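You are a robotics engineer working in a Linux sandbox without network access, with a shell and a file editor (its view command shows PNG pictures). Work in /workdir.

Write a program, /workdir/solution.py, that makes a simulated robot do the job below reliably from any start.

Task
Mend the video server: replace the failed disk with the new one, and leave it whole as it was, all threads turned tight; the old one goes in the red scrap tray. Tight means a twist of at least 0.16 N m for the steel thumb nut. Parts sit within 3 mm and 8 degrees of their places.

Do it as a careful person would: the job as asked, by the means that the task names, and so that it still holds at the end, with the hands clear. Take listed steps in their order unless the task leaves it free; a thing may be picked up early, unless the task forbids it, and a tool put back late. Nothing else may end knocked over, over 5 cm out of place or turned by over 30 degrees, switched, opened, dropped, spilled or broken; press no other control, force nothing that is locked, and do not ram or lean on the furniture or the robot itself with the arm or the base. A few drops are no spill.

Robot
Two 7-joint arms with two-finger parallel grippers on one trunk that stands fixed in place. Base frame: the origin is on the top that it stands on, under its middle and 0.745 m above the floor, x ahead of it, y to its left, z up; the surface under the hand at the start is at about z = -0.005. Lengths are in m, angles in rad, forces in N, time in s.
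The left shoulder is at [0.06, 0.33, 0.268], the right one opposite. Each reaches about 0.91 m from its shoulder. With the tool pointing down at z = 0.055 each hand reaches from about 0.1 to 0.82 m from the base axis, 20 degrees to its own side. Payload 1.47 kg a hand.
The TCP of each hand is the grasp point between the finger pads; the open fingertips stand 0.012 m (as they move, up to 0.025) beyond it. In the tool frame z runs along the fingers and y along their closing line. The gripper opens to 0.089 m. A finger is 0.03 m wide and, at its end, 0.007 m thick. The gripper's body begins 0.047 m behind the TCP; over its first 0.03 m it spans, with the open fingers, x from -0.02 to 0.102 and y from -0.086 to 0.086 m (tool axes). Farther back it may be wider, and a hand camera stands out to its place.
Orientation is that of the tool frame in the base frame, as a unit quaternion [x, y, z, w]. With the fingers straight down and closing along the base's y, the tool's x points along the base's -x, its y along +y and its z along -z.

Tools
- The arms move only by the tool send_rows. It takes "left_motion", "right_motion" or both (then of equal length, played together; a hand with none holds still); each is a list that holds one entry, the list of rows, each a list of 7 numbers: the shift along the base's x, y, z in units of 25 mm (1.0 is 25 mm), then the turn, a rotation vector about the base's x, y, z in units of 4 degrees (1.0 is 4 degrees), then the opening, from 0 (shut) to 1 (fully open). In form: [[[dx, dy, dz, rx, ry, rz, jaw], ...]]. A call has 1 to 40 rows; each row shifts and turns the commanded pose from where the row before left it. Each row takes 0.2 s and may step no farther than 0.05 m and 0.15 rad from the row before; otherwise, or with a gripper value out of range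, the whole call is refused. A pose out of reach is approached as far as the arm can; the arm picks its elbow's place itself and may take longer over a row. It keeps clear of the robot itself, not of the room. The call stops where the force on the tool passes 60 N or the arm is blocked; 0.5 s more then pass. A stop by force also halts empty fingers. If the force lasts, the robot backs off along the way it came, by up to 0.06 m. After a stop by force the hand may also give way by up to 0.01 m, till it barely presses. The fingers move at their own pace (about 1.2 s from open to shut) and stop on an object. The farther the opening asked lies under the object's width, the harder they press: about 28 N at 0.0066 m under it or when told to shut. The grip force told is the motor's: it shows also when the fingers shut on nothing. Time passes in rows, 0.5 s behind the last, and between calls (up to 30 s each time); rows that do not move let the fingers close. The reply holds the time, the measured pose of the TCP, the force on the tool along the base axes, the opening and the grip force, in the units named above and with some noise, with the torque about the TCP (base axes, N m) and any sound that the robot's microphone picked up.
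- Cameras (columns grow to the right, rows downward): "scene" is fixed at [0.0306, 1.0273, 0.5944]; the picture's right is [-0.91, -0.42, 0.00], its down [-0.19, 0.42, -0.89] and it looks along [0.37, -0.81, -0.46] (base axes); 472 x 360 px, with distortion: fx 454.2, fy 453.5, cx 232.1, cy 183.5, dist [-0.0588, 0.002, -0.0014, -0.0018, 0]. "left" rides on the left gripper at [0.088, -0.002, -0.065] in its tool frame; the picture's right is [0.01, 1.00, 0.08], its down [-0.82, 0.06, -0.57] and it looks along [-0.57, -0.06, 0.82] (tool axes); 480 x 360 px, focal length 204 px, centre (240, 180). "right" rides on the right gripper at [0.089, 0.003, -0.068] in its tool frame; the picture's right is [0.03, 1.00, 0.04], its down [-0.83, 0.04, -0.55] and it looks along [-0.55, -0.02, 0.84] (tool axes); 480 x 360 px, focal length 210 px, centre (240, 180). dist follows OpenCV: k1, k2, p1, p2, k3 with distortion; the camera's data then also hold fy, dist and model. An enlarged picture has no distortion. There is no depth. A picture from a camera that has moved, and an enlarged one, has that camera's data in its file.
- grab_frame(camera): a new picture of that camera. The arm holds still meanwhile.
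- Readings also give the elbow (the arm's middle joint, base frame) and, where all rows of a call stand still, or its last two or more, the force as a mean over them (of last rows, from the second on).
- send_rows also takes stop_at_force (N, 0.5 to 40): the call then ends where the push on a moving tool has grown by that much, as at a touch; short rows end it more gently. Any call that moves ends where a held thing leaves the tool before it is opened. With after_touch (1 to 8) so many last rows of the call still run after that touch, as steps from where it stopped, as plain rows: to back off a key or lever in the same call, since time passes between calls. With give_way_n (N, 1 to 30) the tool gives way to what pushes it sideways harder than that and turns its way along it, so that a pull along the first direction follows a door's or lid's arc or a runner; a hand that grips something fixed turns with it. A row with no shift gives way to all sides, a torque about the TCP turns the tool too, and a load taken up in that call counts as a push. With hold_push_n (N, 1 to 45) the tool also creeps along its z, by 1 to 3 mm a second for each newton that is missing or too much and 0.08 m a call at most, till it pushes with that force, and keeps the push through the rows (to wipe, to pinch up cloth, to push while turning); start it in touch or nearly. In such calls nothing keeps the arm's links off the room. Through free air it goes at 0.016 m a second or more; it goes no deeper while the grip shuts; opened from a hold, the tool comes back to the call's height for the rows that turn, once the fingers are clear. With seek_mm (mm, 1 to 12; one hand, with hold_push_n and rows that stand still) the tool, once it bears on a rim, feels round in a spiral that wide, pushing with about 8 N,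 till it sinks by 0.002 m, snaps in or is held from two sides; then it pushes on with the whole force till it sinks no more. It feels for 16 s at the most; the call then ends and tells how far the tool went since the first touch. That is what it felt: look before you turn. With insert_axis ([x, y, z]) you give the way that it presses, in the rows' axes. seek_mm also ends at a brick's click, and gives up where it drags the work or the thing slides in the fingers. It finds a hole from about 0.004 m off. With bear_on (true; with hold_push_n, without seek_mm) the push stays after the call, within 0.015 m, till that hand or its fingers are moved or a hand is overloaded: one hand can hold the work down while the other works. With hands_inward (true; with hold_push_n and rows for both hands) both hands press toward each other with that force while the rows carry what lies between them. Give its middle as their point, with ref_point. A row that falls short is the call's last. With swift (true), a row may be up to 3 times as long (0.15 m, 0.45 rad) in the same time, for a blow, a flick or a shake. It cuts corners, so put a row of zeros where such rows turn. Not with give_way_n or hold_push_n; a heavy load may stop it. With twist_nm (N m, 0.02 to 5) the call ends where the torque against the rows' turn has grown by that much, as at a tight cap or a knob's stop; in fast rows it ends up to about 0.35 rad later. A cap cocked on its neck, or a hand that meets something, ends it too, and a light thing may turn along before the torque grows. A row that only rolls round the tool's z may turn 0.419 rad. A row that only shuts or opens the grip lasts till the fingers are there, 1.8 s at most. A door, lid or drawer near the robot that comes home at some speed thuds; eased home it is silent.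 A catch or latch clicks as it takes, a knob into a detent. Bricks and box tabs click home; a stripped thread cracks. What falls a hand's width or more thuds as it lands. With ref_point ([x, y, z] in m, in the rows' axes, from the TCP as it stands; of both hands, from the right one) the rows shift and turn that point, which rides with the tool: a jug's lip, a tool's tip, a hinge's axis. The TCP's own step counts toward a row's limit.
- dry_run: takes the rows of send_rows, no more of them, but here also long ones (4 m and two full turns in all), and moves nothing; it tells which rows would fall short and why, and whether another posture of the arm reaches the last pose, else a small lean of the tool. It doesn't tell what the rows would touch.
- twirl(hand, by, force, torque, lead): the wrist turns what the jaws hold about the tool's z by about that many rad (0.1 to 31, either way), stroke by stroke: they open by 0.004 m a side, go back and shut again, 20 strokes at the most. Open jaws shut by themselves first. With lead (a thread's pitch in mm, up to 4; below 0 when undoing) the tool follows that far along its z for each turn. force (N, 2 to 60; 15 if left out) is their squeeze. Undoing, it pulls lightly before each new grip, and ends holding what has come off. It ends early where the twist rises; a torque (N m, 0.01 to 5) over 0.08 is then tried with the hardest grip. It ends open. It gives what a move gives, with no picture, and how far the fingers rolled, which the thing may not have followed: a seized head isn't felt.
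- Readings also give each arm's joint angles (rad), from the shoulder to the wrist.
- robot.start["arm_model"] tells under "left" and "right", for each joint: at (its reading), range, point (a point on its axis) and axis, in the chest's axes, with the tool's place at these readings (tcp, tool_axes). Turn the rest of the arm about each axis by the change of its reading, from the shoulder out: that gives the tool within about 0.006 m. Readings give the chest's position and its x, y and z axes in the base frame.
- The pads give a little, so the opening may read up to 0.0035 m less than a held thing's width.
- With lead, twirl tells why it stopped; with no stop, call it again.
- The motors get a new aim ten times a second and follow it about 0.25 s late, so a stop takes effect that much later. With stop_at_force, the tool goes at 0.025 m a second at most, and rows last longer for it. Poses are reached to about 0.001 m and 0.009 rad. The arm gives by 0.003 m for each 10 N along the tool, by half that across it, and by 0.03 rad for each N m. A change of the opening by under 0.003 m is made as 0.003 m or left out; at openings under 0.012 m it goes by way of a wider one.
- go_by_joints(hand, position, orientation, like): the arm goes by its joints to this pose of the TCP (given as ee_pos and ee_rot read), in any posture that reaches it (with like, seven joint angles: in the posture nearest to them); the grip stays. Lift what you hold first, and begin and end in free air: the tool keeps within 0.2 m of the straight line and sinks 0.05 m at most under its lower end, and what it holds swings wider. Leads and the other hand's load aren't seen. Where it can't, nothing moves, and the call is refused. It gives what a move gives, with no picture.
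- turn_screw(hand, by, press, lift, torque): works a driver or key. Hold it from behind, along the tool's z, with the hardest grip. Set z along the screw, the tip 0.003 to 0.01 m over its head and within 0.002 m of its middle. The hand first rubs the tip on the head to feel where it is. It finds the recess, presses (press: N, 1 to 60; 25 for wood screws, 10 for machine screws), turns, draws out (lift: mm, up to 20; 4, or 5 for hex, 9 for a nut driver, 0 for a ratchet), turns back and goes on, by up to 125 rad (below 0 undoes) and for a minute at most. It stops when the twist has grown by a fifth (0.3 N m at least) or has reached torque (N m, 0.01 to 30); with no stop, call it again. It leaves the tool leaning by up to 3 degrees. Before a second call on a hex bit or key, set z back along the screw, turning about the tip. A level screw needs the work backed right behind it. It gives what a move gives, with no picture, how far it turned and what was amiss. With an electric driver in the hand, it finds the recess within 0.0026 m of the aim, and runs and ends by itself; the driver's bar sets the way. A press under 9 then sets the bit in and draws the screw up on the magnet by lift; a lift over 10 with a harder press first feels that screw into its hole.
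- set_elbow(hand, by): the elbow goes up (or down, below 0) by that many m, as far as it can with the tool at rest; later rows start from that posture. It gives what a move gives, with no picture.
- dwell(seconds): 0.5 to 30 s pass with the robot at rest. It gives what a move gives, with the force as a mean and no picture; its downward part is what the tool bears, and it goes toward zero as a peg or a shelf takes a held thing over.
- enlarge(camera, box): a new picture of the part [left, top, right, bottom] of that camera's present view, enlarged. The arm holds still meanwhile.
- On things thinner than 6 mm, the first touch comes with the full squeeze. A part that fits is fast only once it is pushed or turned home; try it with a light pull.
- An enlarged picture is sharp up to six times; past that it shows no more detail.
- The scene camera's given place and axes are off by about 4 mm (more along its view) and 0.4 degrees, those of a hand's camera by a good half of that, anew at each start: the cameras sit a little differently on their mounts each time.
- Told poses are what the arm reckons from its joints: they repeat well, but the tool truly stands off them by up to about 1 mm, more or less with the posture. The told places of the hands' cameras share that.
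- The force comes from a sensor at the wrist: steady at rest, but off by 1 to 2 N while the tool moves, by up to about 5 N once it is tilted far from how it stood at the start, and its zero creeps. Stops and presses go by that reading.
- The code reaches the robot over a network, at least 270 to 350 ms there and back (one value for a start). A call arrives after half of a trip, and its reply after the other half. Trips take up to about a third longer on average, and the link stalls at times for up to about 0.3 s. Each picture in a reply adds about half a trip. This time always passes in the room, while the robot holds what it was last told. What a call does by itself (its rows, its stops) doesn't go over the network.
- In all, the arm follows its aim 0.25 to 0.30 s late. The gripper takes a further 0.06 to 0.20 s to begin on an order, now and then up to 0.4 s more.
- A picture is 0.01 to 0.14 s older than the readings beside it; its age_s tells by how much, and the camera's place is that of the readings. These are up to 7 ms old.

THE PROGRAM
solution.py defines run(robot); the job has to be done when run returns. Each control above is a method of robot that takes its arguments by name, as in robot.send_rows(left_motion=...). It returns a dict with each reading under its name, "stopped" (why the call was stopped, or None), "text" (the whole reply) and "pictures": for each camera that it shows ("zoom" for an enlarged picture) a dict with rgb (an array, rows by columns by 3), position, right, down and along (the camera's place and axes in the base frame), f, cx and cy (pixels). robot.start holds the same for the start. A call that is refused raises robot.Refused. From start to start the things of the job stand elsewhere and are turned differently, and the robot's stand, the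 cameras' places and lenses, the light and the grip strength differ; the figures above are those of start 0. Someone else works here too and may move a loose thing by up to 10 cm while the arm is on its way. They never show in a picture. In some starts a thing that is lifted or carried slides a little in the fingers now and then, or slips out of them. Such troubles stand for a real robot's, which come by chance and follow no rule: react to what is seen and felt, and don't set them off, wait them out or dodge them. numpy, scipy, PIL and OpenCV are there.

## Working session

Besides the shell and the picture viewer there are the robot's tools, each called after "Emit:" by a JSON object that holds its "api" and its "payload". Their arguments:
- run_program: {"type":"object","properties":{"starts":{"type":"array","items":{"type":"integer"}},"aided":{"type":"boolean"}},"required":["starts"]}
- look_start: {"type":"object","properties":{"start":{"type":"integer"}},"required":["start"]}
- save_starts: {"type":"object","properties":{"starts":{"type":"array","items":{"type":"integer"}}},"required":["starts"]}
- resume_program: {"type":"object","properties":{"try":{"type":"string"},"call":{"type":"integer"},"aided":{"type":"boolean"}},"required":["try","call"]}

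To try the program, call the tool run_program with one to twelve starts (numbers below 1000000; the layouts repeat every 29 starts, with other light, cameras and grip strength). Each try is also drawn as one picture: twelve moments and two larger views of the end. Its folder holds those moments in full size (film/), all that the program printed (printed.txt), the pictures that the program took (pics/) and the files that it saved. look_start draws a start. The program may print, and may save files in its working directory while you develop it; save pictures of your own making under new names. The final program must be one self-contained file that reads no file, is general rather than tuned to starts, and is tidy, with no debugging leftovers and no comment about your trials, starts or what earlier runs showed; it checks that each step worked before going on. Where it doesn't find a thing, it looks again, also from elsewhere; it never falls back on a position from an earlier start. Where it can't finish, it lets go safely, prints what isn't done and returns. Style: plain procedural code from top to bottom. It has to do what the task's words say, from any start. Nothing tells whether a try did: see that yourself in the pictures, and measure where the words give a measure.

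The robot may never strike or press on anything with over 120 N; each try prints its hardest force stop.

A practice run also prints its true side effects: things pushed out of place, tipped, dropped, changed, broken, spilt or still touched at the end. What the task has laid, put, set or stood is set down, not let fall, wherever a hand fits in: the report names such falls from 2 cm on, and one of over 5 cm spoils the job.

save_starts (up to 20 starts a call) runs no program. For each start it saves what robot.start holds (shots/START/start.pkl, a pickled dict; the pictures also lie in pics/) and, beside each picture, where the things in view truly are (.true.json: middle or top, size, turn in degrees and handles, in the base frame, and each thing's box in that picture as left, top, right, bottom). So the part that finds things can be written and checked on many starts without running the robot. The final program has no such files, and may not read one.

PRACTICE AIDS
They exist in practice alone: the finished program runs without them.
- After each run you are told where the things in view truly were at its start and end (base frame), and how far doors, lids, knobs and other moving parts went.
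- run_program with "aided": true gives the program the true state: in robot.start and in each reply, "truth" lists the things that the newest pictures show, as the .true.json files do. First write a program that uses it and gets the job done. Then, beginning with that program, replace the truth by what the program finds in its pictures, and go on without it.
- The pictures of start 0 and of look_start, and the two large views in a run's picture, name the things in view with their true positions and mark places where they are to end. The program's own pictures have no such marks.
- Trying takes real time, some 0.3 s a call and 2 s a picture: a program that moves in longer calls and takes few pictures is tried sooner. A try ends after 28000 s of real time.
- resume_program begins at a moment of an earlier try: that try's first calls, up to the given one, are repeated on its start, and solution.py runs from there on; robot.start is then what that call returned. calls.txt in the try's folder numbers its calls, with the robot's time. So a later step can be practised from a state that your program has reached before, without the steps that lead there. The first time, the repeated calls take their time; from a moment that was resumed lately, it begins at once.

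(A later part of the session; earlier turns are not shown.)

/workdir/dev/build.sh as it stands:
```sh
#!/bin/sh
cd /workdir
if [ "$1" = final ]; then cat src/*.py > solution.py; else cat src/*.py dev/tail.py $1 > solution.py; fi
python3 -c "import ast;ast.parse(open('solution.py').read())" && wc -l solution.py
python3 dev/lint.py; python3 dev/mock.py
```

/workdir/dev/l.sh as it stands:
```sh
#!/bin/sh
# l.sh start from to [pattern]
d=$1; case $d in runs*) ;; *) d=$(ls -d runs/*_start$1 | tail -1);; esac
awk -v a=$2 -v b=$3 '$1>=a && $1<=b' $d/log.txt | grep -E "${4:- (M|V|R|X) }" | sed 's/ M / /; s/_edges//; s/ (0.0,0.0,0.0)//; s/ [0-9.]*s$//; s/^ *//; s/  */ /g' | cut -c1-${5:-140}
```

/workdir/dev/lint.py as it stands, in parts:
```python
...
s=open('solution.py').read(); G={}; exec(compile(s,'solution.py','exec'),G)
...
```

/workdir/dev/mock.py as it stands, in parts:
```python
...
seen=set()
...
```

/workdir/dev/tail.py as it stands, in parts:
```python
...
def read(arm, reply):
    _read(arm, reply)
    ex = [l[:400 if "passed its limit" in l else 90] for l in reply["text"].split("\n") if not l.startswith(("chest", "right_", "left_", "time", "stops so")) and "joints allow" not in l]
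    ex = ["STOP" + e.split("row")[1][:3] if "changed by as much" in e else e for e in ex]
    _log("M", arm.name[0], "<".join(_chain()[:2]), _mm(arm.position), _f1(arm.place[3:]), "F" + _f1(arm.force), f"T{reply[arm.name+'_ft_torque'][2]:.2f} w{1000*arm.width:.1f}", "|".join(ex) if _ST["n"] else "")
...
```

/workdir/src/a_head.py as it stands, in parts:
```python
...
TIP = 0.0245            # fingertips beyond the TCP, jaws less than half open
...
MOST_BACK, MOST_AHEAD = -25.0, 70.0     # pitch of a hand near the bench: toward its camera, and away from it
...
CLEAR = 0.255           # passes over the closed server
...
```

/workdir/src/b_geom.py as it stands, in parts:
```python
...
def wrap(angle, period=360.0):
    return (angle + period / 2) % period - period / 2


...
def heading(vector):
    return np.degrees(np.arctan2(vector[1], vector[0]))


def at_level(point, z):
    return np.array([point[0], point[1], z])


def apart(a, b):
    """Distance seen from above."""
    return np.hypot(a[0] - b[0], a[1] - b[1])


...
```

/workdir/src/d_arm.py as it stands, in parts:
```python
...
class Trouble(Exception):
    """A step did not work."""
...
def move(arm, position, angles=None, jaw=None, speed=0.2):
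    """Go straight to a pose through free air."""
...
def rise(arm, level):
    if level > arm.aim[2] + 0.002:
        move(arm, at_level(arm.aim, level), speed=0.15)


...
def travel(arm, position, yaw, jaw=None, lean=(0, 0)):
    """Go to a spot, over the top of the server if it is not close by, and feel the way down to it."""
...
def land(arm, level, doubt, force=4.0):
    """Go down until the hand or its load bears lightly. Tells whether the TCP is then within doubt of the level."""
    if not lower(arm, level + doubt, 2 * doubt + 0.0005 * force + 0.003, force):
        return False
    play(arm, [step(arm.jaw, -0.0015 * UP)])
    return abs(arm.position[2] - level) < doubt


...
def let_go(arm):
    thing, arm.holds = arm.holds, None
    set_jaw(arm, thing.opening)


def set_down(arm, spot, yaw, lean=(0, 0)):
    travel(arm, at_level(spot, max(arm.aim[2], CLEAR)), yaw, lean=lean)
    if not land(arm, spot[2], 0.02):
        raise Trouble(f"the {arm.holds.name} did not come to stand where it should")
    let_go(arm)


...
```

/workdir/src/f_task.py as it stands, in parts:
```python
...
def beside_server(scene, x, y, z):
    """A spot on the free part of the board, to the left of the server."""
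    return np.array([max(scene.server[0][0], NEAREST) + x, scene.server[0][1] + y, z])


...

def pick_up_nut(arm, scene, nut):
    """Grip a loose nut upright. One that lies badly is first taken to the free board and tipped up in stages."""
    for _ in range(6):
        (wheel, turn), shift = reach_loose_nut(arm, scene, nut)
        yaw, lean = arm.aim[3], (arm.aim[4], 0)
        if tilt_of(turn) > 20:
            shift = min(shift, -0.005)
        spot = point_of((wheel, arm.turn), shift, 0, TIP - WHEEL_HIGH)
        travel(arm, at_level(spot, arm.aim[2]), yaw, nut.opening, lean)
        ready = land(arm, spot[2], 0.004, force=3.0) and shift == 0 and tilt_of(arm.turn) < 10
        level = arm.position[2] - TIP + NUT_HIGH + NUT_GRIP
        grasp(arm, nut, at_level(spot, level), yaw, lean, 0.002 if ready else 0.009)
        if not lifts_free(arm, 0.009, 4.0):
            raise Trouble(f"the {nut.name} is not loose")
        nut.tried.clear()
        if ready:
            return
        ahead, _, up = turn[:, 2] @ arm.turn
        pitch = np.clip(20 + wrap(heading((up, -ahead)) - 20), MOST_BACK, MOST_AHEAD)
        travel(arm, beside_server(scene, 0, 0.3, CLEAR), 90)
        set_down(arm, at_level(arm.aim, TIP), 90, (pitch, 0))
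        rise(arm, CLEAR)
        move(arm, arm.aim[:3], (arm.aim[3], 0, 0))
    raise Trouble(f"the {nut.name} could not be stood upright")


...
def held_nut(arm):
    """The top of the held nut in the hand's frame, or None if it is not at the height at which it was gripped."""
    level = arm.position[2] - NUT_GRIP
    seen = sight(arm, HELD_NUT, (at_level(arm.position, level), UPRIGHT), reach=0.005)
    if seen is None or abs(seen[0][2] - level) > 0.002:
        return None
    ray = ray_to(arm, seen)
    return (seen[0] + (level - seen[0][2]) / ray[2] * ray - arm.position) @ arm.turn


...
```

Emit:
{"api": "run_program", "payload": {"starts": [2008,2009,2010,2011,2012,2013,2014,2015,2016,2017,2018,2019]}}

```text
start 2008: the program ran to its end; ended at 921 s after 310 calls; force stops 0; side effects: none; picture: runs/047_start2008/film.png
truly, at the start (base frame, m): server lid middle [0.327, -0.014, 0.201], turned -97.0 degrees; new disk middle [0.314, -0.192, 0.088], turned 87.0 degrees; steel thumb nut middle [0.338, 0.079, 0.2], turned -97.0 degrees; steel thumb nut middle [0.316, -0.108, 0.2], turned -97.0 degrees; red scrap tray top [0.312, -0.345, 0.008], turned 89.0 degrees; video server middle [0.327, -0.014, 0.103], turned -97.0 degrees; red scrap tray middle [0.312, -0.345, 0.021], turned 89.0 degrees; grey kitting board middle [0.324, -0.002, 0.019], turned -93.0 degrees
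truly, at the end (base frame, m): server lid middle [0.329, -0.014, 0.2], turned -97.0 degrees; steel thumb nut middle [0.341, 0.079, 0.199], turned -26.0 degrees; failed disk middle [0.314, -0.346, 0.092], turned -90.0 degrees; red scrap tray middle [0.312, -0.345, 0.021], turned 89.0 degrees; video server middle [0.329, -0.014, 0.103], turned -97.0 degrees; server leaflet middle [0.632, 0.333, 0.126], turned -96.0 degrees; teal t-shirt middle [0.474, -0.617, 0.039], its own corners (two of the hem, then the upper outer ends) [[0.466, -0.746, 0.0], [0.452, -0.604, -0.001], [0.595, -0.723, -0.001], [0.409, -0.689, -0.001]], the middle of its top edge [0.513, -0.486, 0.002], 13% lying open
The server is mended.

start 2009: the program ran to its end; ended at 879 s after 325 calls; force stops 0; side effects: none; picture: runs/047_start2009/film.png
truly, at the start (base frame, m): server lid middle [0.385, 0.125, 0.206], turned -96.0 degrees; new disk middle [0.368, -0.081, 0.094], turned 85.0 degrees; steel thumb nut middle [0.395, 0.218, 0.205], turned -96.0 degrees; steel thumb nut middle [0.375, 0.031, 0.205], turned -96.0 degrees; red scrap tray top [0.369, -0.209, 0.013], turned 86.0 degrees; relay middle [0.441, -0.112, 0.753], turned -95.0 degrees; video server middle [0.385, 0.125, 0.109], turned -96.0 degrees; terminal block middle [0.484, 0.301, 0.752], turned -95.0 degrees; terminal block middle [0.487, 0.338, 0.752], turned -95.0 degrees; green kitting board middle [0.568, 0.093, 0.739], turned -95.0 degrees; steel power box middle [0.568, 0.093, 0.777], turned -95.0 degrees; grey kitting board middle [0.383, 0.108, 0.024], turned -95.0 degrees; terminal block middle [0.49, 0.375, 0.752], turned -95.0 degrees; terminal block middle [0.493, 0.411, 0.752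], turned -95.0 degrees
truly, at the end (base frame, m): server lid middle [0.386, 0.125, 0.206], turned -96.0 degrees; steel thumb nut middle [0.395, 0.218, 0.205], turned -24.0 degrees; steel thumb nut middle [0.375, 0.031, 0.205], turned -25.0 degrees; failed disk middle [0.37, -0.208, 0.097], turned -95.0 degrees; red scrap tray top [0.369, -0.209, 0.013], turned 86.0 degrees; red scrap tray middle [0.369, -0.209, 0.026], turned 86.0 degrees; teal t-shirt middle [0.519, -0.51, 0.044], its own corners (two of the hem, then the upper outer ends) [[0.508, -0.638, 0.004], [0.497, -0.497, 0.004], [0.637, -0.619, 0.004], [0.452, -0.581, 0.004]], the middle of its top edge [0.561, -0.381, 0.007], 13% lying open; grey tote middle [0.54, -0.511, 0.042], turned -5.0 degrees; video server middle [0.385, 0.125, 0.108], turned -96.0 degrees
The server is mended.

start 2010: the program ran to its end; ended at 883 s after 317 calls; force stops 0; side effects: none; picture: runs/047_start2010/film.png
truly, at the start (base frame, m): server lid middle [0.355, 0.08, 0.2], turned -79.0 degrees; new disk middle [0.366, -0.109, 0.088], turned 96.0 degrees; steel thumb nut middle [0.337, 0.172, 0.199], turned -79.0 degrees; steel thumb nut middle [0.374, -0.013, 0.199], turned -79.0 degrees; red scrap tray top [0.394, -0.229, 0.007], turned 102.0 degrees; video server middle [0.355, 0.08, 0.103], turned -79.0 degrees; red scrap tray middle [0.394, -0.229, 0.021], turned 102.0 degrees
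truly, at the end (base frame, m): server lid middle [0.355, 0.08, 0.2], turned -79.0 degrees; steel thumb nut middle [0.337, 0.172, 0.199], turned -9.0 degrees; steel thumb nut middle [0.374, -0.012, 0.199], turned -15.0 degrees; failed disk middle [0.394, -0.23, 0.091], turned -79.0 degrees; red scrap tray top [0.394, -0.229, 0.007], turned 102.0 degrees; red scrap tray middle [0.394, -0.229, 0.021], turned 102.0 degrees; server leaflet middle [0.611, 0.411, 0.126], turned -84.0 degrees; teal t-shirt middle [0.594, -0.502, 0.038], its own corners (two of the hem, then the upper outer ends) [[0.607, -0.63, -0.001], [0.57, -0.493, -0.002], [0.731, -0.587, -0.002], [0.542, -0.584, -0.002]], the middle of its top edge [0.611, -0.367, 0.002], 13% lying open
The server is mended.

start 2011: the program ran to its end; ended at 1000 s after 347 calls; force stops 0; side effects: none; picture: runs/047_start2011/film.png
truly, at the start (base frame, m): server lid middle [0.366, 0.12, 0.198], turned -82.0 degrees; new disk middle [0.373, -0.067, 0.086], turned 93.0 degrees; steel thumb nut middle [0.353, 0.213, 0.197], turned -82.0 degrees; steel thumb nut middle [0.38, 0.027, 0.197], turned -82.0 degrees; red scrap tray top [0.382, -0.212, 0.005], turned 93.0 degrees; video server middle [0.366, 0.12, 0.101], turned -82.0 degrees; red scrap tray middle [0.382, -0.212, 0.018], turned 93.0 degrees; grey kitting board middle [0.362, 0.123, 0.016], turned -87.0 degrees; green kitting board middle [0.547, 0.134, 0.731], turned -87.0 degrees
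truly, at the end (base frame, m): server lid middle [0.367, 0.12, 0.198], turned -82.0 degrees; steel thumb nut middle [0.353, 0.213, 0.197], turned -12.0 degrees; steel thumb nut middle [0.38, 0.027, 0.197], turned -28.0 degrees; failed disk middle [0.381, -0.213, 0.09], turned -86.0 degrees; red scrap tray top [0.382, -0.212, 0.005], turned 93.0 degrees; red scrap tray middle [0.382, -0.212, 0.018], turned 93.0 degrees; server leaflet middle [0.637, 0.5, 0.124], turned -87.0 degrees; teal t-shirt middle [0.582, -0.471, 0.036], its own corners (two of the hem, then the upper outer ends) [[0.589, -0.599, -0.003], [0.559, -0.461, -0.004], [0.715, -0.562, -0.004], [0.526, -0.55, -0.004]], the middle of its top edge [0.606, -0.337, 0.0], 13% lying open; video server middle [0.367, 0.12, 0.101], turned -82.0 degrees; grey tote middle [0.603, -0.469, 0.034], turned 3.0 degrees
screwing on the right nut: the right nut slid in the fingers
The server is mended.

start 2012: the program ran to its end; ended at 943 s after 344 calls; force stops 0; side effects: none; picture: runs/047_start2012/film.png
truly, at the start (base frame, m): server lid middle [0.4, 0.125, 0.198], turned -102.0 degrees; new disk middle [0.379, -0.069, 0.086], turned 87.0 degrees; steel thumb nut middle [0.419, 0.217, 0.197], turned -102.0 degrees; steel thumb nut middle [0.381, 0.033, 0.197], turned -102.0 degrees; red scrap tray top [0.384, -0.203, 0.005], turned 85.0 degrees; video server middle [0.4, 0.125, 0.101], turned -102.0 degrees; grey kitting board middle [0.39, 0.12, 0.016], turned -93.0 degrees; red scrap tray middle [0.384, -0.203, 0.02], turned 85.0 degrees
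truly, at the end (base frame, m): server lid middle [0.401, 0.125, 0.198], turned -101.0 degrees; steel thumb nut middle [0.419, 0.217, 0.197], turned 12.0 degrees; steel thumb nut middle [0.381, 0.033, 0.197], turned -39.0 degrees; failed disk middle [0.385, -0.203, 0.09], turned -95.0 degrees; red scrap tray top [0.384, -0.203, 0.005], turned 85.0 degrees; red scrap tray middle [0.384, -0.203, 0.02], turned 85.0 degrees; teal t-shirt middle [0.538, -0.495, 0.036], its own corners (two of the hem, then the upper outer ends) [[0.53, -0.624, -0.003], [0.516, -0.482, -0.004], [0.659, -0.602, -0.004], [0.473, -0.567, -0.004]], the middle of its top edge [0.578, -0.365, 0.0], 13% lying open; grey tote middle [0.559, -0.496, 0.036], turned -3.0 degrees; video server middle [0.4, 0.125, 0.1], turned -102.0 degrees; server leaflet middle [0.693, 0.435, 0.124], turned -93.0 degrees
screwing on the left nut: the left nut slid in the fingers
The server is mended.

start 2013: the program ran to its end; ended at 915 s after 328 calls; force stops 0; side effects: none; picture: runs/047_start2013/film.png
truly, at the start (base frame, m): server lid middle [0.335, 0.141, 0.206], turned -80.0 degrees; new disk middle [0.355, -0.06, 0.093], turned 91.0 degrees; steel thumb nut middle [0.318, 0.233, 0.205], turned -80.0 degrees; steel thumb nut middle [0.352, 0.048, 0.205], turned -80.0 degrees; red scrap tray top [0.364, -0.194, 0.013], turned 82.0 degrees; video server middle [0.335, 0.141, 0.108], turned -80.0 degrees; relay middle [0.43, -0.083, 0.753], turned -89.0 degrees; brass thumb nut middle [0.431, -0.153, 0.747], turned -89.0 degrees; battery strap middle [0.506, -0.157, 0.751], turned -89.0 degrees; green kitting board middle [0.537, 0.133, 0.738], turned -89.0 degrees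; steel power box middle [0.537, 0.133, 0.776], turned -89.0 degrees; red scrap tray middle [0.364, -0.194, 0.027], turned 82.0 degrees; stand-by battery middle [0.601, -0.136, 0.765], turned -89.0 degrees; grey kitting board middle [0.352, 0.13, 0.024], turned -89.0 degrees
truly, at the end (base frame, m): server lid middle [0.335, 0.142, 0.206], turned -80.0 degrees; steel thumb nut middle [0.318, 0.233, 0.205], turned -10.0 degrees; steel thumb nut middle [0.352, 0.049, 0.205], turned -7.0 degrees; failed disk middle [0.364, -0.194, 0.097], turned -98.0 degrees; red scrap tray top [0.364, -0.194, 0.013], turned 82.0 degrees; red scrap tray middle [0.364, -0.194, 0.027], turned 82.0 degrees; teal t-shirt middle [0.545, -0.472, 0.043], its own corners (two of the hem, then the upper outer ends) [[0.547, -0.601, 0.004], [0.522, -0.461, 0.004], [0.673, -0.57, 0.004], [0.486, -0.549, 0.004]], the middle of its top edge [0.575, -0.339, 0.007], 13% lying open; server leaflet middle [0.64, 0.493, 0.132], turned -88.0 degrees; grey tote middle [0.566, -0.471, 0.041], turned 1.0 degrees; video server middle [0.335, 0.141, 0.108], turned -80.0 degrees
The server is mended.

start 2014: the program ran to its end; ended at 897 s after 333 calls; force stops 0; side effects: none; picture: runs/047_start2014/film.png
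truly, at the start (base frame, m): server lid middle [0.34, 0.094, 0.205], turned -85.0 degrees; new disk middle [0.356, -0.096, 0.092], turned 95.0 degrees; steel thumb nut middle [0.333, 0.187, 0.204], turned -85.0 degrees; steel thumb nut middle [0.348, 0.0, 0.204], turned -85.0 degrees; red scrap tray top [0.386, -0.221, 0.012], turned 91.0 degrees; video server middle [0.34, 0.094, 0.107], turned -85.0 degrees; red scrap tray middle [0.386, -0.221, 0.026], turned 91.0 degrees; grey kitting board middle [0.34, 0.094, 0.023], turned -85.0 degrees
truly, at the end (base frame, m): server lid middle [0.34, 0.095, 0.205], turned -85.0 degrees; steel thumb nut middle [0.332, 0.188, 0.204], turned -14.0 degrees; steel thumb nut middle [0.348, 0.0, 0.204], turned -18.0 degrees; failed disk middle [0.387, -0.22, 0.097], turned -89.0 degrees; red scrap tray top [0.386, -0.221, 0.012], turned 91.0 degrees; red scrap tray middle [0.386, -0.221, 0.026], turned 91.0 degrees; server leaflet middle [0.606, 0.442, 0.13], turned -83.0 degrees; teal t-shirt middle [0.574, -0.495, 0.043], its own corners (two of the hem, then the upper outer ends) [[0.584, -0.623, 0.004], [0.55, -0.485, 0.003], [0.708, -0.583, 0.003], [0.519, -0.575, 0.003]], the middle of its top edge [0.594, -0.36, 0.006], 13% lying open; grey tote middle [0.594, -0.493, 0.044], turned 5.0 degrees
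The server is mended.

start 2015: the program ran to its end; ended at 885 s after 322 calls; force stops 0; side effects: none; picture: runs/047_start2015/film.png
truly, at the start (base frame, m): server lid middle [0.33, 0.089, 0.2], turned -99.0 degrees; new disk middle [0.363, -0.098, 0.087], turned 95.0 degrees; steel thumb nut middle [0.345, 0.182, 0.199], turned -99.0 degrees; steel thumb nut middle [0.316, -0.004, 0.199], turned -99.0 degrees; red scrap tray top [0.376, -0.232, 0.007], turned 92.0 degrees; relay middle [0.44, -0.116, 0.747], turned -85.0 degrees; brass thumb nut middle [0.446, -0.186, 0.741], turned -85.0 degrees; video server middle [0.33, 0.089, 0.102], turned -99.0 degrees; green kitting board middle [0.531, 0.107, 0.732], turned -85.0 degrees; grey kitting board middle [0.347, 0.091, 0.018], turned -85.0 degrees; server leaflet middle [0.599, 0.466, 0.125], turned -87.0 degrees
truly, at the end (base frame, m): server lid middle [0.332, 0.09, 0.2], turned -99.0 degrees; steel thumb nut middle [0.345, 0.182, 0.199], turned -29.0 degrees; steel thumb nut middle [0.316, -0.003, 0.199], turned -27.0 degrees; failed disk middle [0.376, -0.233, 0.091], turned -88.0 degrees; red scrap tray top [0.376, -0.232, 0.007], turned 92.0 degrees; red scrap tray middle [0.376, -0.232, 0.021], turned 92.0 degrees; server leaflet middle [0.599, 0.466, 0.125], turned -87.0 degrees; teal t-shirt middle [0.582, -0.496, 0.038], its own corners (two of the hem, then the upper outer ends) [[0.592, -0.625, -0.002], [0.558, -0.487, -0.002], [0.716, -0.585, -0.002], [0.528, -0.577, -0.002]], the middle of its top edge [0.602, -0.362, 0.001], 13% lying open
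The server is mended.

start 2016: the program ran to its end; ended at 922 s after 312 calls; force stops 0; side effects: none; picture: runs/047_start2016/film.png
truly, at the start (base frame, m): server lid middle [0.354, 0.074, 0.204], turned -89.0 degrees; new disk middle [0.329, -0.109, 0.091], turned 85.0 degrees; steel thumb nut middle [0.352, 0.168, 0.203], turned -89.0 degrees; steel thumb nut middle [0.355, -0.02, 0.203], turned -89.0 degrees; red scrap tray top [0.315, -0.253, 0.011], turned 85.0 degrees; relay middle [0.401, -0.141, 0.751], turned -95.0 degrees; brass thumb nut middle [0.395, -0.21, 0.745], turned -95.0 degrees; green kitting board middle [0.531, 0.063, 0.736], turned -95.0 degrees; video server middle [0.354, 0.074, 0.106], turned -89.0 degrees; red scrap tray middle [0.315, -0.253, 0.025], turned 85.0 degrees
truly, at the end (base frame, m): server lid middle [0.353, 0.074, 0.203], turned -89.0 degrees; steel thumb nut middle [0.353, 0.168, 0.202], turned -125.0 degrees; steel thumb nut middle [0.356, -0.02, 0.202], turned -132.0 degrees; failed disk middle [0.314, -0.254, 0.095], turned -95.0 degrees; red scrap tray top [0.315, -0.253, 0.011], turned 85.0 degrees; red scrap tray middle [0.315, -0.253, 0.025], turned 85.0 degrees; teal t-shirt middle [0.473, -0.54, 0.042], its own corners (two of the hem, then the upper outer ends) [[0.46, -0.668, 0.002], [0.451, -0.526, 0.002], [0.59, -0.651, 0.002], [0.405, -0.61, 0.002]], the middle of its top edge [0.517, -0.411, 0.005], 13% lying open; grey tote middle [0.494, -0.541, 0.043], turned -5.0 degrees; brass thumb nut middle [0.395, -0.21, 0.745], turned -95.0 degrees; server leaflet middle [0.659, 0.33, 0.129], turned -94.0 degrees
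The server is mended.

start 2017: the program ran to its end; ended at 867 s after 314 calls; force stops 0; side effects: none; picture: runs/047_start2017/film.png
truly, at the start (base frame, m): server lid middle [0.372, 0.143, 0.204], turned -81.0 degrees; new disk middle [0.395, -0.068, 0.091], turned 96.0 degrees; steel thumb nut middle [0.358, 0.236, 0.203], turned -81.0 degrees; steel thumb nut middle [0.387, 0.05, 0.203], turned -81.0 degrees; red scrap tray top [0.423, -0.19, 0.011], turned 86.0 degrees; video server middle [0.372, 0.143, 0.106], turned -81.0 degrees; red scrap tray middle [0.423, -0.19, 0.026], turned 86.0 degrees; grey kitting board middle [0.374, 0.121, 0.022], turned -84.0 degrees
truly, at the end (base frame, m): server lid middle [0.373, 0.143, 0.204], turned -81.0 degrees; steel thumb nut middle [0.359, 0.236, 0.203], turned -119.0 degrees; steel thumb nut middle [0.387, 0.05, 0.203], turned -133.0 degrees; failed disk middle [0.423, -0.192, 0.096], turned -94.0 degrees; red scrap tray top [0.423, -0.19, 0.011], turned 86.0 degrees; red scrap tray middle [0.423, -0.19, 0.026], turned 86.0 degrees; server leaflet middle [0.628, 0.471, 0.13], turned -87.0 degrees; video server middle [0.373, 0.143, 0.106], turned -81.0 degrees; teal t-shirt middle [0.624, -0.461, 0.042], its own corners (two of the hem, then the upper outer ends) [[0.637, -0.589, 0.003], [0.6, -0.452, 0.002], [0.761, -0.545, 0.002], [0.572, -0.543, 0.002]], the middle of its top edge [0.641, -0.325, 0.005], 13% lying open
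The server is mended.

start 2018: the program ran to its end; ended at 661 s after 368 calls; force stops 0; side effects: nvr nut0 on the floor; picture: runs/047_start2018/film.png
truly, at the start (base frame, m): server lid middle [0.295, 0.066, 0.199], turned -89.0 degrees; new disk middle [0.299, -0.124, 0.087], turned 91.0 degrees; steel thumb nut middle [0.293, 0.16, 0.198], turned -89.0 degrees; steel thumb nut middle [0.297, -0.028, 0.198], turned -89.0 degrees; red scrap tray top [0.302, -0.269, 0.006], turned 91.0 degrees; video server middle [0.295, 0.066, 0.102], turned -89.0 degrees; red scrap tray middle [0.302, -0.269, 0.021], turned 91.0 degrees; grey kitting board middle [0.295, 0.066, 0.017], turned -89.0 degrees; server leaflet middle [0.578, 0.383, 0.125], turned -91.0 degrees
truly, at the end (base frame, m): server lid middle [0.295, 0.066, 0.199], turned -89.0 degrees; new disk middle [0.299, -0.124, 0.087], turned 91.0 degrees; steel thumb nut middle [0.297, -0.028, 0.198], turned -89.0 degrees; red scrap tray top [0.302, -0.269, 0.006], turned 91.0 degrees; red scrap tray middle [0.302, -0.269, 0.021], turned 91.0 degrees; server leaflet middle [0.578, 0.383, 0.125], turned -91.0 degrees; teal t-shirt middle [0.492, -0.535, 0.037], its own corners (two of the hem, then the upper outer ends) [[0.494, -0.664, -0.002], [0.469, -0.524, -0.002], [0.621, -0.632, -0.003], [0.433, -0.613, -0.003]], the middle of its top edge [0.521, -0.402, 0.001], 13% lying open; grey tote middle [0.513, -0.535, 0.038], turned 1.0 degrees
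taking off the left nut: the left nut slipped out of the fingers
taking off the left nut: the left nut slipped out of the fingers
taking off the left nut: the left nut slipped out of the fingers
taking off the left nut: the left nut was not found within reach
taking off the left nut: the left nut was not found within reach
taking off the left nut: the left nut was not found within reach
taking off the left nut: the left nut was not found within reach
taking off the left nut: the left nut was not found within reach
Not done: taking off the left nut, taking off the right nut, taking off the lid, parking the left hand, finding the failed disk, scrapping the failed disk, fitting the new disk, parking the right hand, putting on the lid, screwing on the right nut, screwing on the left nut

start 2019: the program ran to its end; ended at 863 s after 318 calls; force stops 0; side effects: none; picture: runs/047_start2019/film.png
truly, at the start (base frame, m): server lid middle [0.297, 0.167, 0.198], turned -85.0 degrees; new disk middle [0.313, -0.009, 0.086], turned 94.0 degrees; steel thumb nut middle [0.289, 0.261, 0.197], turned -65.0 degrees; steel thumb nut middle [0.305, 0.073, 0.197], turned -85.0 degrees; red scrap tray top [0.323, -0.154, 0.005], turned 94.0 degrees; video server middle [0.297, 0.167, 0.101], turned -85.0 degrees; green kitting board middle [0.484, 0.193, 0.731], turned -86.0 degrees; grey kitting board middle [0.299, 0.181, 0.016], turned -86.0 degrees; teal t-shirt middle [0.525, -0.411, 0.036], its own corners (two of the hem, then the upper outer ends) [[0.533, -0.539, -0.003], [0.502, -0.401, -0.004], [0.658, -0.501, -0.004], [0.47, -0.491, -0.004]], the middle of its top edge [0.548, -0.276, 0.0], 13% lying open; red scrap tray middle [0.323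, -0.154, 0.019], turned 94.0 degrees
truly, at the end (base frame, m): server lid middle [0.298, 0.168, 0.198], turned -85.0 degrees; steel thumb nut middle [0.289, 0.261, 0.197], turned 5.0 degrees; steel thumb nut middle [0.306, 0.074, 0.197], turned -14.0 degrees; failed disk middle [0.323, -0.154, 0.09], turned -86.0 degrees; red scrap tray top [0.323, -0.154, 0.005], turned 94.0 degrees; server leaflet middle [0.568, 0.535, 0.124], turned -88.0 degrees; teal t-shirt middle [0.525, -0.411, 0.036], its own corners (two of the hem, then the upper outer ends) [[0.533, -0.539, -0.003], [0.502, -0.401, -0.004], [0.658, -0.501, -0.004], [0.47, -0.491, -0.004]], the middle of its top edge [0.548, -0.276, 0.0], 13% lying open; red scrap tray middle [0.323, -0.154, 0.019], turned 94.0 degrees; grey tote middle [0.546, -0.409, 0.034], turned 4.0 degrees; video server middle [0.298, 0.167, 0.101], turned -85.0 degrees
The server is mended.
```

```bash
cd /workdir; for s in 08 09 10 11 12 13 14 15 16 17 19; do echo -n "20$s: "; grep -E " V bore" runs/047_start20$s/log.txt | sed 's/.* d(\([^)]*\)).*/\1/' | tr '\n' ' '; echo; done; sh dev/l.sh runs/047_start2018 50 190 " (M|X) |stances|in_reach|sight_loose_nut.* s 0\.[5-9]" 150 | head -120
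```

```text
2008: -0.1,-1.1,-1.0 -0.6,-1.1,-1.2 -0.1,-1.3,-1.3 -0.5,-1.3,-1.1 
2009: 0.1,-1.6,-0.7 -0.2,-1.3,-1.2 -0.2,-1.5,-1.4 0.3,-1.0,-1.1 
2010: 0.3,-0.2,0.5 0.6,0.3,1.0 0.5,-1.7,0.2 0.6,-1.7,0.9 
2011: 0.1,-1.9,-1.3 -0.2,-1.6,-2.2 0.5,-2.9,-1.6 -0.4,-2.7,-1.1 0.4,-2.2,-0.8 0.9,-2.3,-0.8 
2012: -0.3,-3.2,-1.0 -0.5,-3.4,-1.6 -0.1,-1.6,-0.8 0.5,-0.2,-5.2 -0.4,-1.8,-1.4 0.4,-1.0,-0.3 
2013: -0.2,0.7,0.2 0.1,0.6,0.2 0.5,-2.0,0.2 0.6,-1.8,0.2 
2014: -0.1,-0.7,0.6 0.4,0.0,1.1 0.2,-0.4,0.3 0.5,0.1,1.0 
2015: 0.3,-0.3,-0.4 0.1,-0.1,-0.5 0.2,-0.1,-0.4 0.3,-0.2,-0.5 
2016: 0.3,-1.5,-1.0 -0.5,-1.3,-1.2 0.0,-1.6,-0.4 0.2,-1.7,-0.5 
2017: 0.0,-2.0,-1.2 -0.0,-1.8,-0.7 0.3,-2.5,-0.9 1.0,-2.4,-0.7 
2019: -0.2,-1.0,-0.0 -0.1,-1.3,0.4 -0.2,-1.6,0.1 0.6,-1.3,0.6 
50 99 l move<travel (294.4,37.8,287.7) (91.5,-0.2,-0.1) F(-0.2,-0.1,0.2) T0.00 w88.8 
52 102 l move<travel (348.3,179.6,255.3) (18.6,0.0,-0.1) F(0.0,-0.1,0.2) T0.00 w49.6 
54 104 l move<travel (291.2,159.9,255.1) (18.6,-0.2,-0.0) F(-0.2,0.0,0.5) T0.00 w49.6 
56 106 l move<travel (293.5,159.8,255.2) (18.6,-0.1,-0.0) F(-0.3,0.1,0.3) T0.00 w35.5 
57 109 l lower<travel (293.3,160.3,218.0) (18.6,-0.1,0.1) F(-0.3,-0.1,0.2) T0.00 w35.5 
58 111 l set_jaw<grasp (293.4,160.3,218.3) (18.6,-0.1,-0.0) F(-0.8,0.8,1.1) T0.01 w23.3 
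59 114 l stroke<unscrew_nut (292.6,159.2,219.1) (268.9,-0.4,-0.1) F(-2.6,-1.4,1.3) T-0.01 w23.3 
60 121 l stroke<unscrew_nut (292.6,160.0,218.4) (269.2,-0.3,-0.2) F(-1.3,0.6,0.4) T0.01 w23.7 
61 128 l stroke<unscrew_nut (292.6,160.4,218.8) (269.6,0.2,-0.0) F(-0.9,4.4,2.8) T-0.01 w24.1 
62 136 l stroke<unscrew_nut (292.4,159.9,218.5) (269.0,-0.3,0.2) F(2.3,-2.1,0.5) T-0.01 w23.3 
63 143 l stroke<unscrew_nut (292.6,159.6,218.5) (269.4,-0.3,0.0) F(-4.4,-1.6,0.6) T-0.01 w23.7 
64 151 l stroke<unscrew_nut (292.5,160.2,218.4) (269.4,-0.2,0.1) F(2.7,2.2,0.5) T-0.01 w23.7 
65 158 l stroke<unscrew_nut (292.6,159.8,218.7) (269.4,-0.2,-0.2) F(-2.1,-1.5,0.3) T-0.02 w23.3 
66 164 l stroke<unscrew_nut (292.7,159.7,219.4) (269.4,-0.2,-0.1) F(-1.1,1.0,3.3) T0.01 w23.7 
67 166 l lifts_free<unscrew_nut (292.7,159.7,219.4) (269.2,-0.2,-0.1) F(0.0,-0.1,0.2) T0.02 w23.7 STOP 3 
68 167 l unscrew_nut<take_nut_off (292.7,159.7,219.4) (269.2,-0.2,-0.1) F(0.0,-0.1,0.3) T0.02 w23.7 
69 174 l stroke<unscrew_nut (292.2,159.9,219.0) (269.2,0.0,0.0) F(-0.2,-0.2,0.4) T0.01 w23.7 
70 176 l lifts_free<unscrew_nut (291.7,160.3,231.4) (269.0,0.0,0.0) F(0.0,-0.1,-0.3) T0.00 w23.7 
71 178 l move<rise (292.0,160.5,254.9) (269.0,0.0,0.0) F(-0.1,-0.3,-0.2) T0.01 w23.7 
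72 180 l move<travel (365.7,260.9,254.8) (271.7,-0.2,0.1) F(-0.1,-0.2,0.5) T0.00 w0.0 heard: thud|stopped in row 6 (left hand): the held thing left th
72 180 X TROUBLE the left nut slipped out of the fingers
73 185 l move<travel (294.6,35.3,288.2) (91.4,-0.4,0.1) F(-0.3,-0.1,0.3) T0.00 w88.8 
75 188 l move<travel (348.6,179.9,255.2) (18.6,-0.1,-0.2) F(-0.3,0.0,0.4) T0.01 w50.0 
77 191 l move<travel (365.0,261.1,365.4) (42.2,-0.2,0.2) F(-0.2,-0.2,0.5) T0.00 w88.8 
79 191 R sight_loose_nut (305.8,248.7,8.0) tilt 0 to 0 s 0.84
79 191 R stances_at_nut 24 ['(271.471,0.000,0.000)', '(256.471,0.000,0.000)', '(-73.529,0.000,0.000)']
80 191 R in_reach True
81 199 l move<travel (305.8,248.5,254.8) (271.6,-0.2,0.2) F(-0.2,0.0,0.4) T0.00 w50.0 
82 199 R sight_loose_nut (306.3,250.3,8.0) tilt 180 to -0 s 0.69
83 209 l lower<reach_loose_nut (305.3,248.7,63.0) (271.5,-0.2,0.1) F(-0.2,-0.1,0.2) T0.00 w50.0 
84 209 R sight_loose_nut (306.4,247.9,4.4) tilt 180 to -12 s 0.63
85 211 l move<travel (306.1,253.3,63.0) (271.5,-0.2,0.1) F(-0.2,-0.2,0.2) T0.00 w35.9 
86 214 l lower<land (306.6,252.7,25.3) (271.5,-0.2,0.1) F(0.0,-0.2,0.8) T0.00 w35.9 STOP 4 
87 215 l land<pick_up_nut (306.8,252.7,24.9) (271.5,-0.1,0.1) F(-0.4,0.0,2.9) T0.01 w35.9 
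88 216 l move<travel (306.4,253.0,25.7) (271.5,-0.2,0.1) F(-0.1,-0.3,0.4) T0.00 w35.9 
89 218 l set_jaw<grasp (306.5,253.1,25.9) (271.5,-0.2,0.1) F(-1.8,-1.2,3.7) T0.00 w23.3 
90 220 l lifts_free<pick_up_nut (306.0,252.9,35.0) (271.5,-0.2,0.1) F(-0.4,-0.2,-0.3) T-0.02 w23.3 
91 223 l move<rise (305.7,253.1,255.0) (271.5,-0.2,0.1) F(-0.3,-0.1,-0.3) T-0.01 w23.3 
92 228 l move<travel (334.8,365.6,254.9) (90.0,-0.2,0.2) F(-0.2,-0.2,0.0) T-0.01 w23.3 
93 231 l move<travel (335.5,366.3,255.2) (89.7,69.8,-0.3) F(0.2,0.5,0.0) T-0.03 w23.3 
94 242 l lower<land (335.4,365.8,32.3) (89.5,69.7,-0.5) F(0.6,0.5,0.0) T-0.08 w23.3 
95 245 l lower<land (335.0,366.1,24.6) (89.7,69.7,-0.4) F(0.3,0.6,0.2) T-0.05 w23.3 STOP 7 
96 246 l land<set_down (334.9,366.3,24.2) (89.9,69.6,-0.2) F(0.5,0.2,0.7) T-0.07 w23.3 
97 247 l set_jaw<let_go (334.9,366.2,23.4) (89.7,69.4,-0.3) F(0.5,0.2,2.9) T-0.06 w35.5 
98 250 l move<rise (335.2,365.9,255.6) (89.6,69.5,-0.3) F(0.5,0.6,0.4) T-0.08 w35.5 
99 252 l move<pick_up_nut (335.4,365.6,255.1) (90.0,-0.4,0.1) F(-0.5,-0.7,0.6) T-0.01 w35.5 
100 259 l move<travel (335.1,365.9,365.2) (312.6,-0.2,0.2) F(-0.1,-0.1,0.5) T0.00 w88.8 
102 259 R sight_loose_nut (334.9,350.7,8.0) tilt 90 to -90 s 0.53
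102 259 R stances_at_nut 46 ['(90.375,0.000,0.000)', '(-89.625,0.000,0.000)', '(271.471,0.000,0.000)']
103 259 R in_reach True
104 267 l move<travel (334.6,350.5,254.7) (90.3,-0.0,0.2) F(-0.1,-0.4,0.3) T0.00 w50.0 
105 267 R sight_loose_nut (335.1,352.8,8.0) tilt 90 to -89 s 0.50
106 276 l lower<reach_loose_nut (334.3,350.9,62.6) (90.4,-0.1,0.1) F(-0.2,-0.2,0.5) T-0.01 w50.0 
108 279 l move<travel (334.9,345.1,62.7) (90.4,-0.1,0.1) F(-0.1,-0.1,0.6) T-0.01 w35.9 
109 283 l lower<land (334.9,344.8,24.7) (90.4,-0.1,0.1) F(-0.3,-0.6,1.1) T-0.02 w35.5 STOP 12
110 284 l land<pick_up_nut (335.0,344.8,24.4) (90.4,-0.1,0.1) F(-0.3,-0.2,1.9) T-0.02 w35.9 
111 285 l move<travel (334.8,344.8,25.1) (90.4,-0.1,0.1) F(-0.2,-0.3,0.4) T-0.02 w35.9 
112 287 l set_jaw<grasp (335.0,344.8,25.7) (90.4,-0.1,0.1) F(-0.5,-0.4,1.7) T0.00 w22.9 
113 289 l lifts_free<pick_up_nut (334.3,345.2,34.7) (90.4,-0.1,0.1) F(-0.1,-0.5,0.0) T0.00 w22.9 
114 291 l move<travel (335.0,363.5,233.8) (90.2,-0.2,-0.1) F(-0.2,-0.3,0.1) T-0.01 w0.0 heard: thud|stopped in row 10 (left hand): the held thing left
114 291 X TROUBLE the left nut slipped out of the fingers
115 292 l move<rise (334.7,363.2,255.5) (89.9,-0.3,0.0) F(-0.1,-0.2,0.6) T-0.01 w0.0 
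116 296 l move<travel (295.2,36.1,288.0) (91.6,0.2,0.0) F(-0.1,-0.3,0.5) T0.00 w88.4 
118 299 l move<travel (348.8,180.2,254.8) (18.8,0.2,0.0) F(0.0,-0.9,0.8) T0.00 w49.6 
120 308 l move<travel (335.4,363.9,365.3) (312.2,-0.2,0.1) F(-0.5,-0.7,0.7) T0.00 w88.4 
122 308 R sight_loose_nut (352.3,354.1,8.0) tilt 90 to -57 s 0.56
122 308 R stances_at_nut 46 ['(122.632,0.000,0.000)', '(-57.368,0.000,0.000)', '(271.443,0.000,0.000)']
123 308 R in_reach True
124 316 l move<travel (351.7,353.7,254.7) (122.9,-0.1,0.1) F(-0.2,-0.6,0.6) T0.01 w49.6 
126 326 l lower<reach_loose_nut (351.7,354.2,62.2) (122.9,-0.1,0.1) F(0.1,-0.5,0.7) T0.00 w49.6 
127 326 R sight_loose_nut (352.4,353.0,15.4) tilt 90 to -58 s 0.52
128 328 l move<travel (355.2,349.0,62.6) (122.9,-0.1,0.1) F(-0.3,-0.4,0.6) T0.00 w35.5 
129 332 l lower<land (355.2,349.4,25.1) (122.9,-0.1,0.1) F(-0.4,-0.3,0.9) T0.00 w35.5 STOP 12
130 333 l land<pick_up_nut (355.0,349.2,24.9) (122.9,-0.1,0.1) F(-0.5,0.8,3.2) T-0.01 w35.5 
131 334 l move<travel (354.7,348.9,25.6) (122.9,-0.1,0.1) F(-0.1,-0.5,0.7) T0.00 w35.5 
132 336 l set_jaw<grasp (354.9,349.1,25.9) (122.9,-0.1,0.1) F(-0.9,-0.6,1.0) T0.00 w23.7 
133 338 l lifts_free<pick_up_nut (354.9,348.9,35.5) (122.9,-0.1,0.1) F(-0.4,-0.5,0.0) T0.00 w23.7 
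134 341 l move<rise (354.5,348.2,255.5) (122.8,-0.1,0.1) F(-0.3,-0.6,0.2) T0.00 w23.7 
135 343 l move<travel (334.8,365.7,254.7) (89.9,0.1,0.1) F(-0.3,-0.7,0.2) T0.00 w23.7 
136 345 l move<travel (335.4,366.6,255.4) (90.1,70.4,-0.1) F(0.4,0.3,0.2) T-0.05 w23.7 
137 349 l lower<land (334.7,365.2,181.2) (89.7,70.3,-0.4) F(0.4,0.4,0.7) T-0.06 w0.0 heard: thud|stopped in row 4 (left hand): the held thing left the
137 349 X TROUBLE the left nut slipped out of the fingers
138 351 l move<rise (334.7,365.3,254.9) (89.7,70.1,-0.4) F(-0.1,0.3,0.7) T0.01 w0.0 
139 353 l move<travel (295.4,34.4,288.5) (91.6,0.3,0.0) F(-0.3,-0.7,0.8) T0.00 w88.8 heard: thud, thud
141 357 l move<travel (348.1,179.0,254.3) (18.6,0.4,-0.4) F(0.0,-0.4,0.4) T0.00 w50.0 
143 365 l move<travel (334.4,365.5,365.1) (312.2,0.1,-0.0) F(-0.5,-0.6,0.6) T-0.01 w88.8 
149 373 l move<travel (334.5,365.0,364.6) (179.8,0.3,-0.1) F(-0.3,-0.5,0.6) T0.00 w88.8 
162 385 l move<travel (335.1,485.0,365.0) (334.1,0.1,-0.4) F(-0.4,-0.7,0.6) T0.00 w88.8 
170 398 l move<travel (334.9,245.5,365.1) (37.9,0.0,-0.1) F(-0.1,-0.5,0.7) T0.00 w88.8 
175 406 l move<travel (435.3,365.1,365.0) (180.1,0.3,-0.3) F(-0.4,-0.6,0.6) T0.01 w88.8 
186 406 X TROUBLE the left nut was not found within reach
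187 416 l move<travel (294.1,35.3,288.0) (91.5,0.2,-0.1) F(-0.5,-0.7,0.6) T0.00 w88.8 
189 420 l move<travel (348.9,178.7,255.2) (18.6,0.4,-0.2) F(-0.2,-0.1,1.1) T0.01 w50.0 
```

View /workdir/runs/047_start2018/film.png

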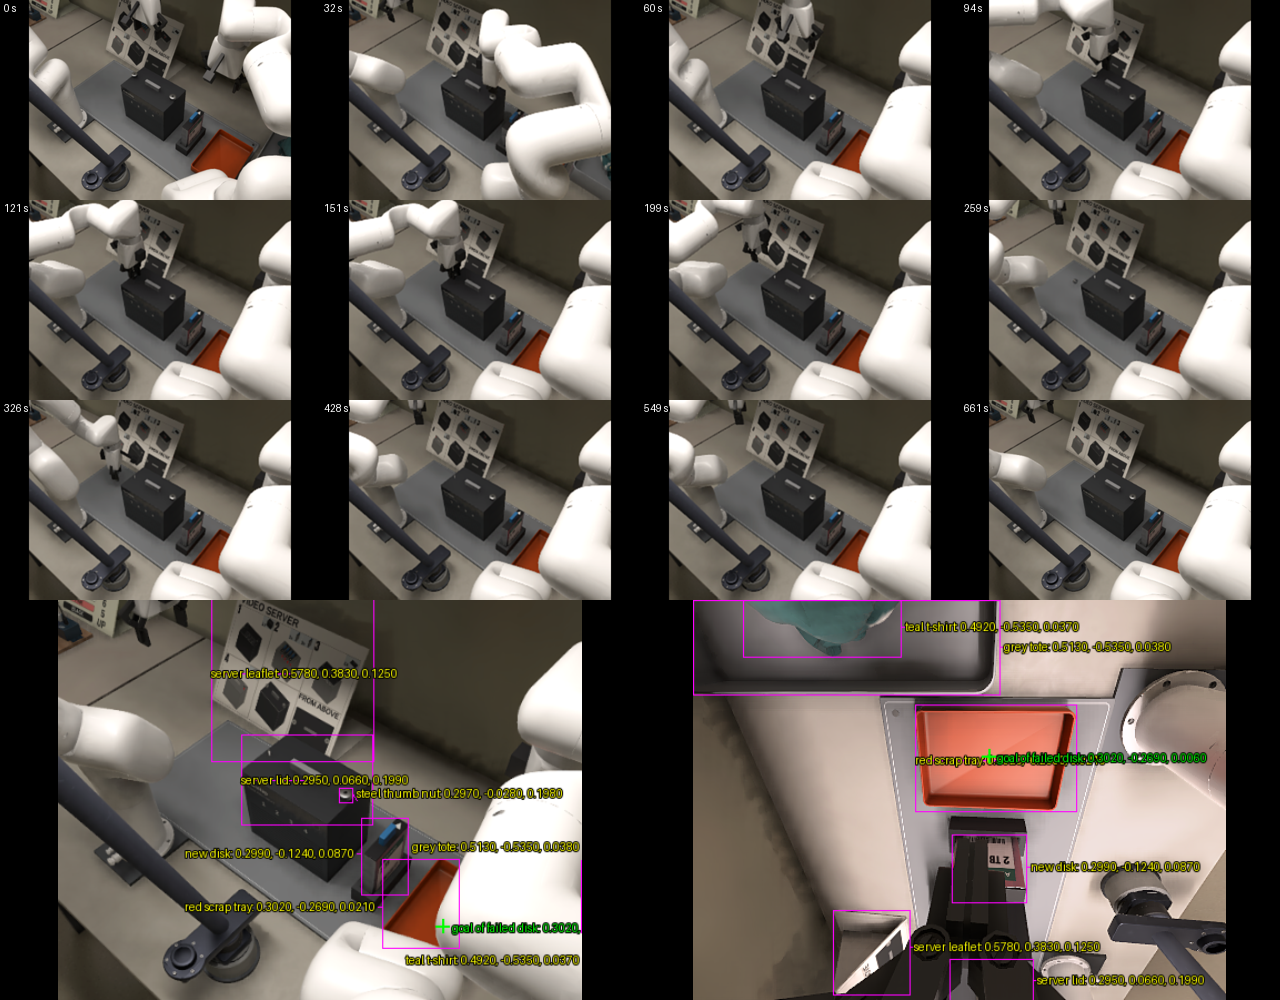

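```bash
cd /workdir; cat dev/e.py; cp -r src old/src_v6; python3 - <<'EOF'
p='src/f_task.py'; s=open(p).read()
old='''        ahead, _, up = turn[:, 2] @ arm.turn
        pitch = np.clip(20 + wrap(heading((up, -ahead)) - 20), MOST_BACK, MOST_AHEAD)
        travel(arm, beside_server(scene, 0, 0.3, CLEAR), 90)
        set_down(arm, at_level(arm.aim, TIP), 90, (pitch, 0))
        rise(arm, CLEAR)
        move(arm, arm.aim[:3], (arm.aim[3], 0, 0))
'''
new='''        ahead, _, up = turn[:, 2] @ arm.turn
        tip_nut(arm, scene, nut, np.clip(20 + wrap(heading((up, -ahead)) - 20), MOST_BACK, MOST_AHEAD))
'''
assert old in s; s=s.replace(old,new)
old='''def pick_up_nut(arm, scene, nut):
    """Grip a loose nut upright. One that lies badly is first taken to the free board and tipped up in stages."""
'''
new='''def tip_nut(arm, scene, nut, pitch):
    """Put the held nut down on the free board with the hand pitched."""
    spot = beside_server(scene, 0, 0.3, 0.06)
    if apart(arm.position, spot) > 0.05:
        travel(arm, spot, 90)
    rise(arm, spot[2])
    for lean in (0, pitch):
        move(arm, spot, (90, lean, 0))
    if not land(arm, TIP, 0.02):
        raise Trouble(f"the {nut.name} did not come down on the board")
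    let_go(arm)
    rise(arm, CLEAR)
    move(arm, arm.aim[:3], (90, 0, 0))


def pick_up_nut(arm, scene, nut):
    """Grip a loose nut upright. One that lies badly is first tipped up in stages."""
'''
assert old in s; s=s.replace(old,new)
old='abs(seen[0][2] - level) > 0.002:'; assert old in s; s=s.replace(old,'abs(seen[0][2] - level) > 0.003:')
open(p,'w').write(s)
EOF
sh dev/build.sh; cat dev/sl.sh; grep -l "nut slipped" runs/0[2-4]*/printed.txt
```

```text
def sub(f,a,b):
    s=open(f).read(); assert s.count(a)==1,(f,a,s.count(a)); open(f,'w').write(s.replace(a,b))
def cut(f,a,z,b):
    s=open(f).read(); assert s.count(a)==1,(f,a,s.count(a)); i=s.index(a); j=s.index(z,i); open(f,'w').write(s[:i]+b+s[j:])
H,B,C,D,E_,F=['/workdir/src/'+n for n in ('a_head.py','b_geom.py','c_vision.py','d_arm.py','e_find.py','f_task.py')]
1304 solution.py
unused: []
long lines: []
mock: 223 calls 570s: The server is mended.
mock faults ok
#!/bin/sh
for d in runs/$1*/; do f=$d/log.txt; [ -f $f ] || continue; echo -n "${d#runs/} "; grep -E "land<(set_down|set_nut|put_lid|insert)|left the tool|X DROP" $f | sed -E 's/.*left the tool.*/SLIP/; s/.*X DROP.*/drop/; s/.* M (.) land<([a-z_]{5})[a-z_]* \([-0-9.]*,[-0-9.]*,([-0-9.]*)\).* w([0-9]*)\..*/\4:\3/' | tr '\n' ' '; echo; done | cut -c1-200
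runs/022_start24/printed.txt
runs/023_start13/printed.txt
runs/023_start7/printed.txt
runs/024_start22/printed.txt
runs/024_start27/printed.txt
runs/025_start30/printed.txt
runs/025_start32/printed.txt
runs/025_start33/printed.txt
runs/025_start35/printed.txt
runs/025_start36/printed.txt
runs/025_start37/printed.txt
runs/028_start208/printed.txt
runs/029_start1006/printed.txt
runs/029_start1009/printed.txt
runs/036_start2006/printed.txt
runs/047_start2018/printed.txt
```

```bash
cd /workdir; ls dev; grep -l DROP dev/*.py | head
```

```text
aided1.py
base.py
build.sh
d.py
e.py
f.sh
l.sh
lint.py
load.py
m.py
mkrs.py
mock.py
mont.py
n.py
n2.py
n3.py
n4.py
n5.py
ov.py
ov_left0.png
ov_left1.png
ov_left2.png
ov_right0.png
ov_right1.png
ov_right2.png
ov_scene0.png
ov_scene1.png
ov_scene2.png
peek.py
rs.py
s.png
sheet.py
shelf.py
sl.sh
t1.py
t2.py
t3.py
t4.py
t5.py
t6.py
t7.py
tail.py
u.py
v.py
w.py
x1.py
x2.py
x3.py
x4.py
x5.py
x6.py
x7.py
xs.py
y.py
dev/x4.py
dev/x5.py
```

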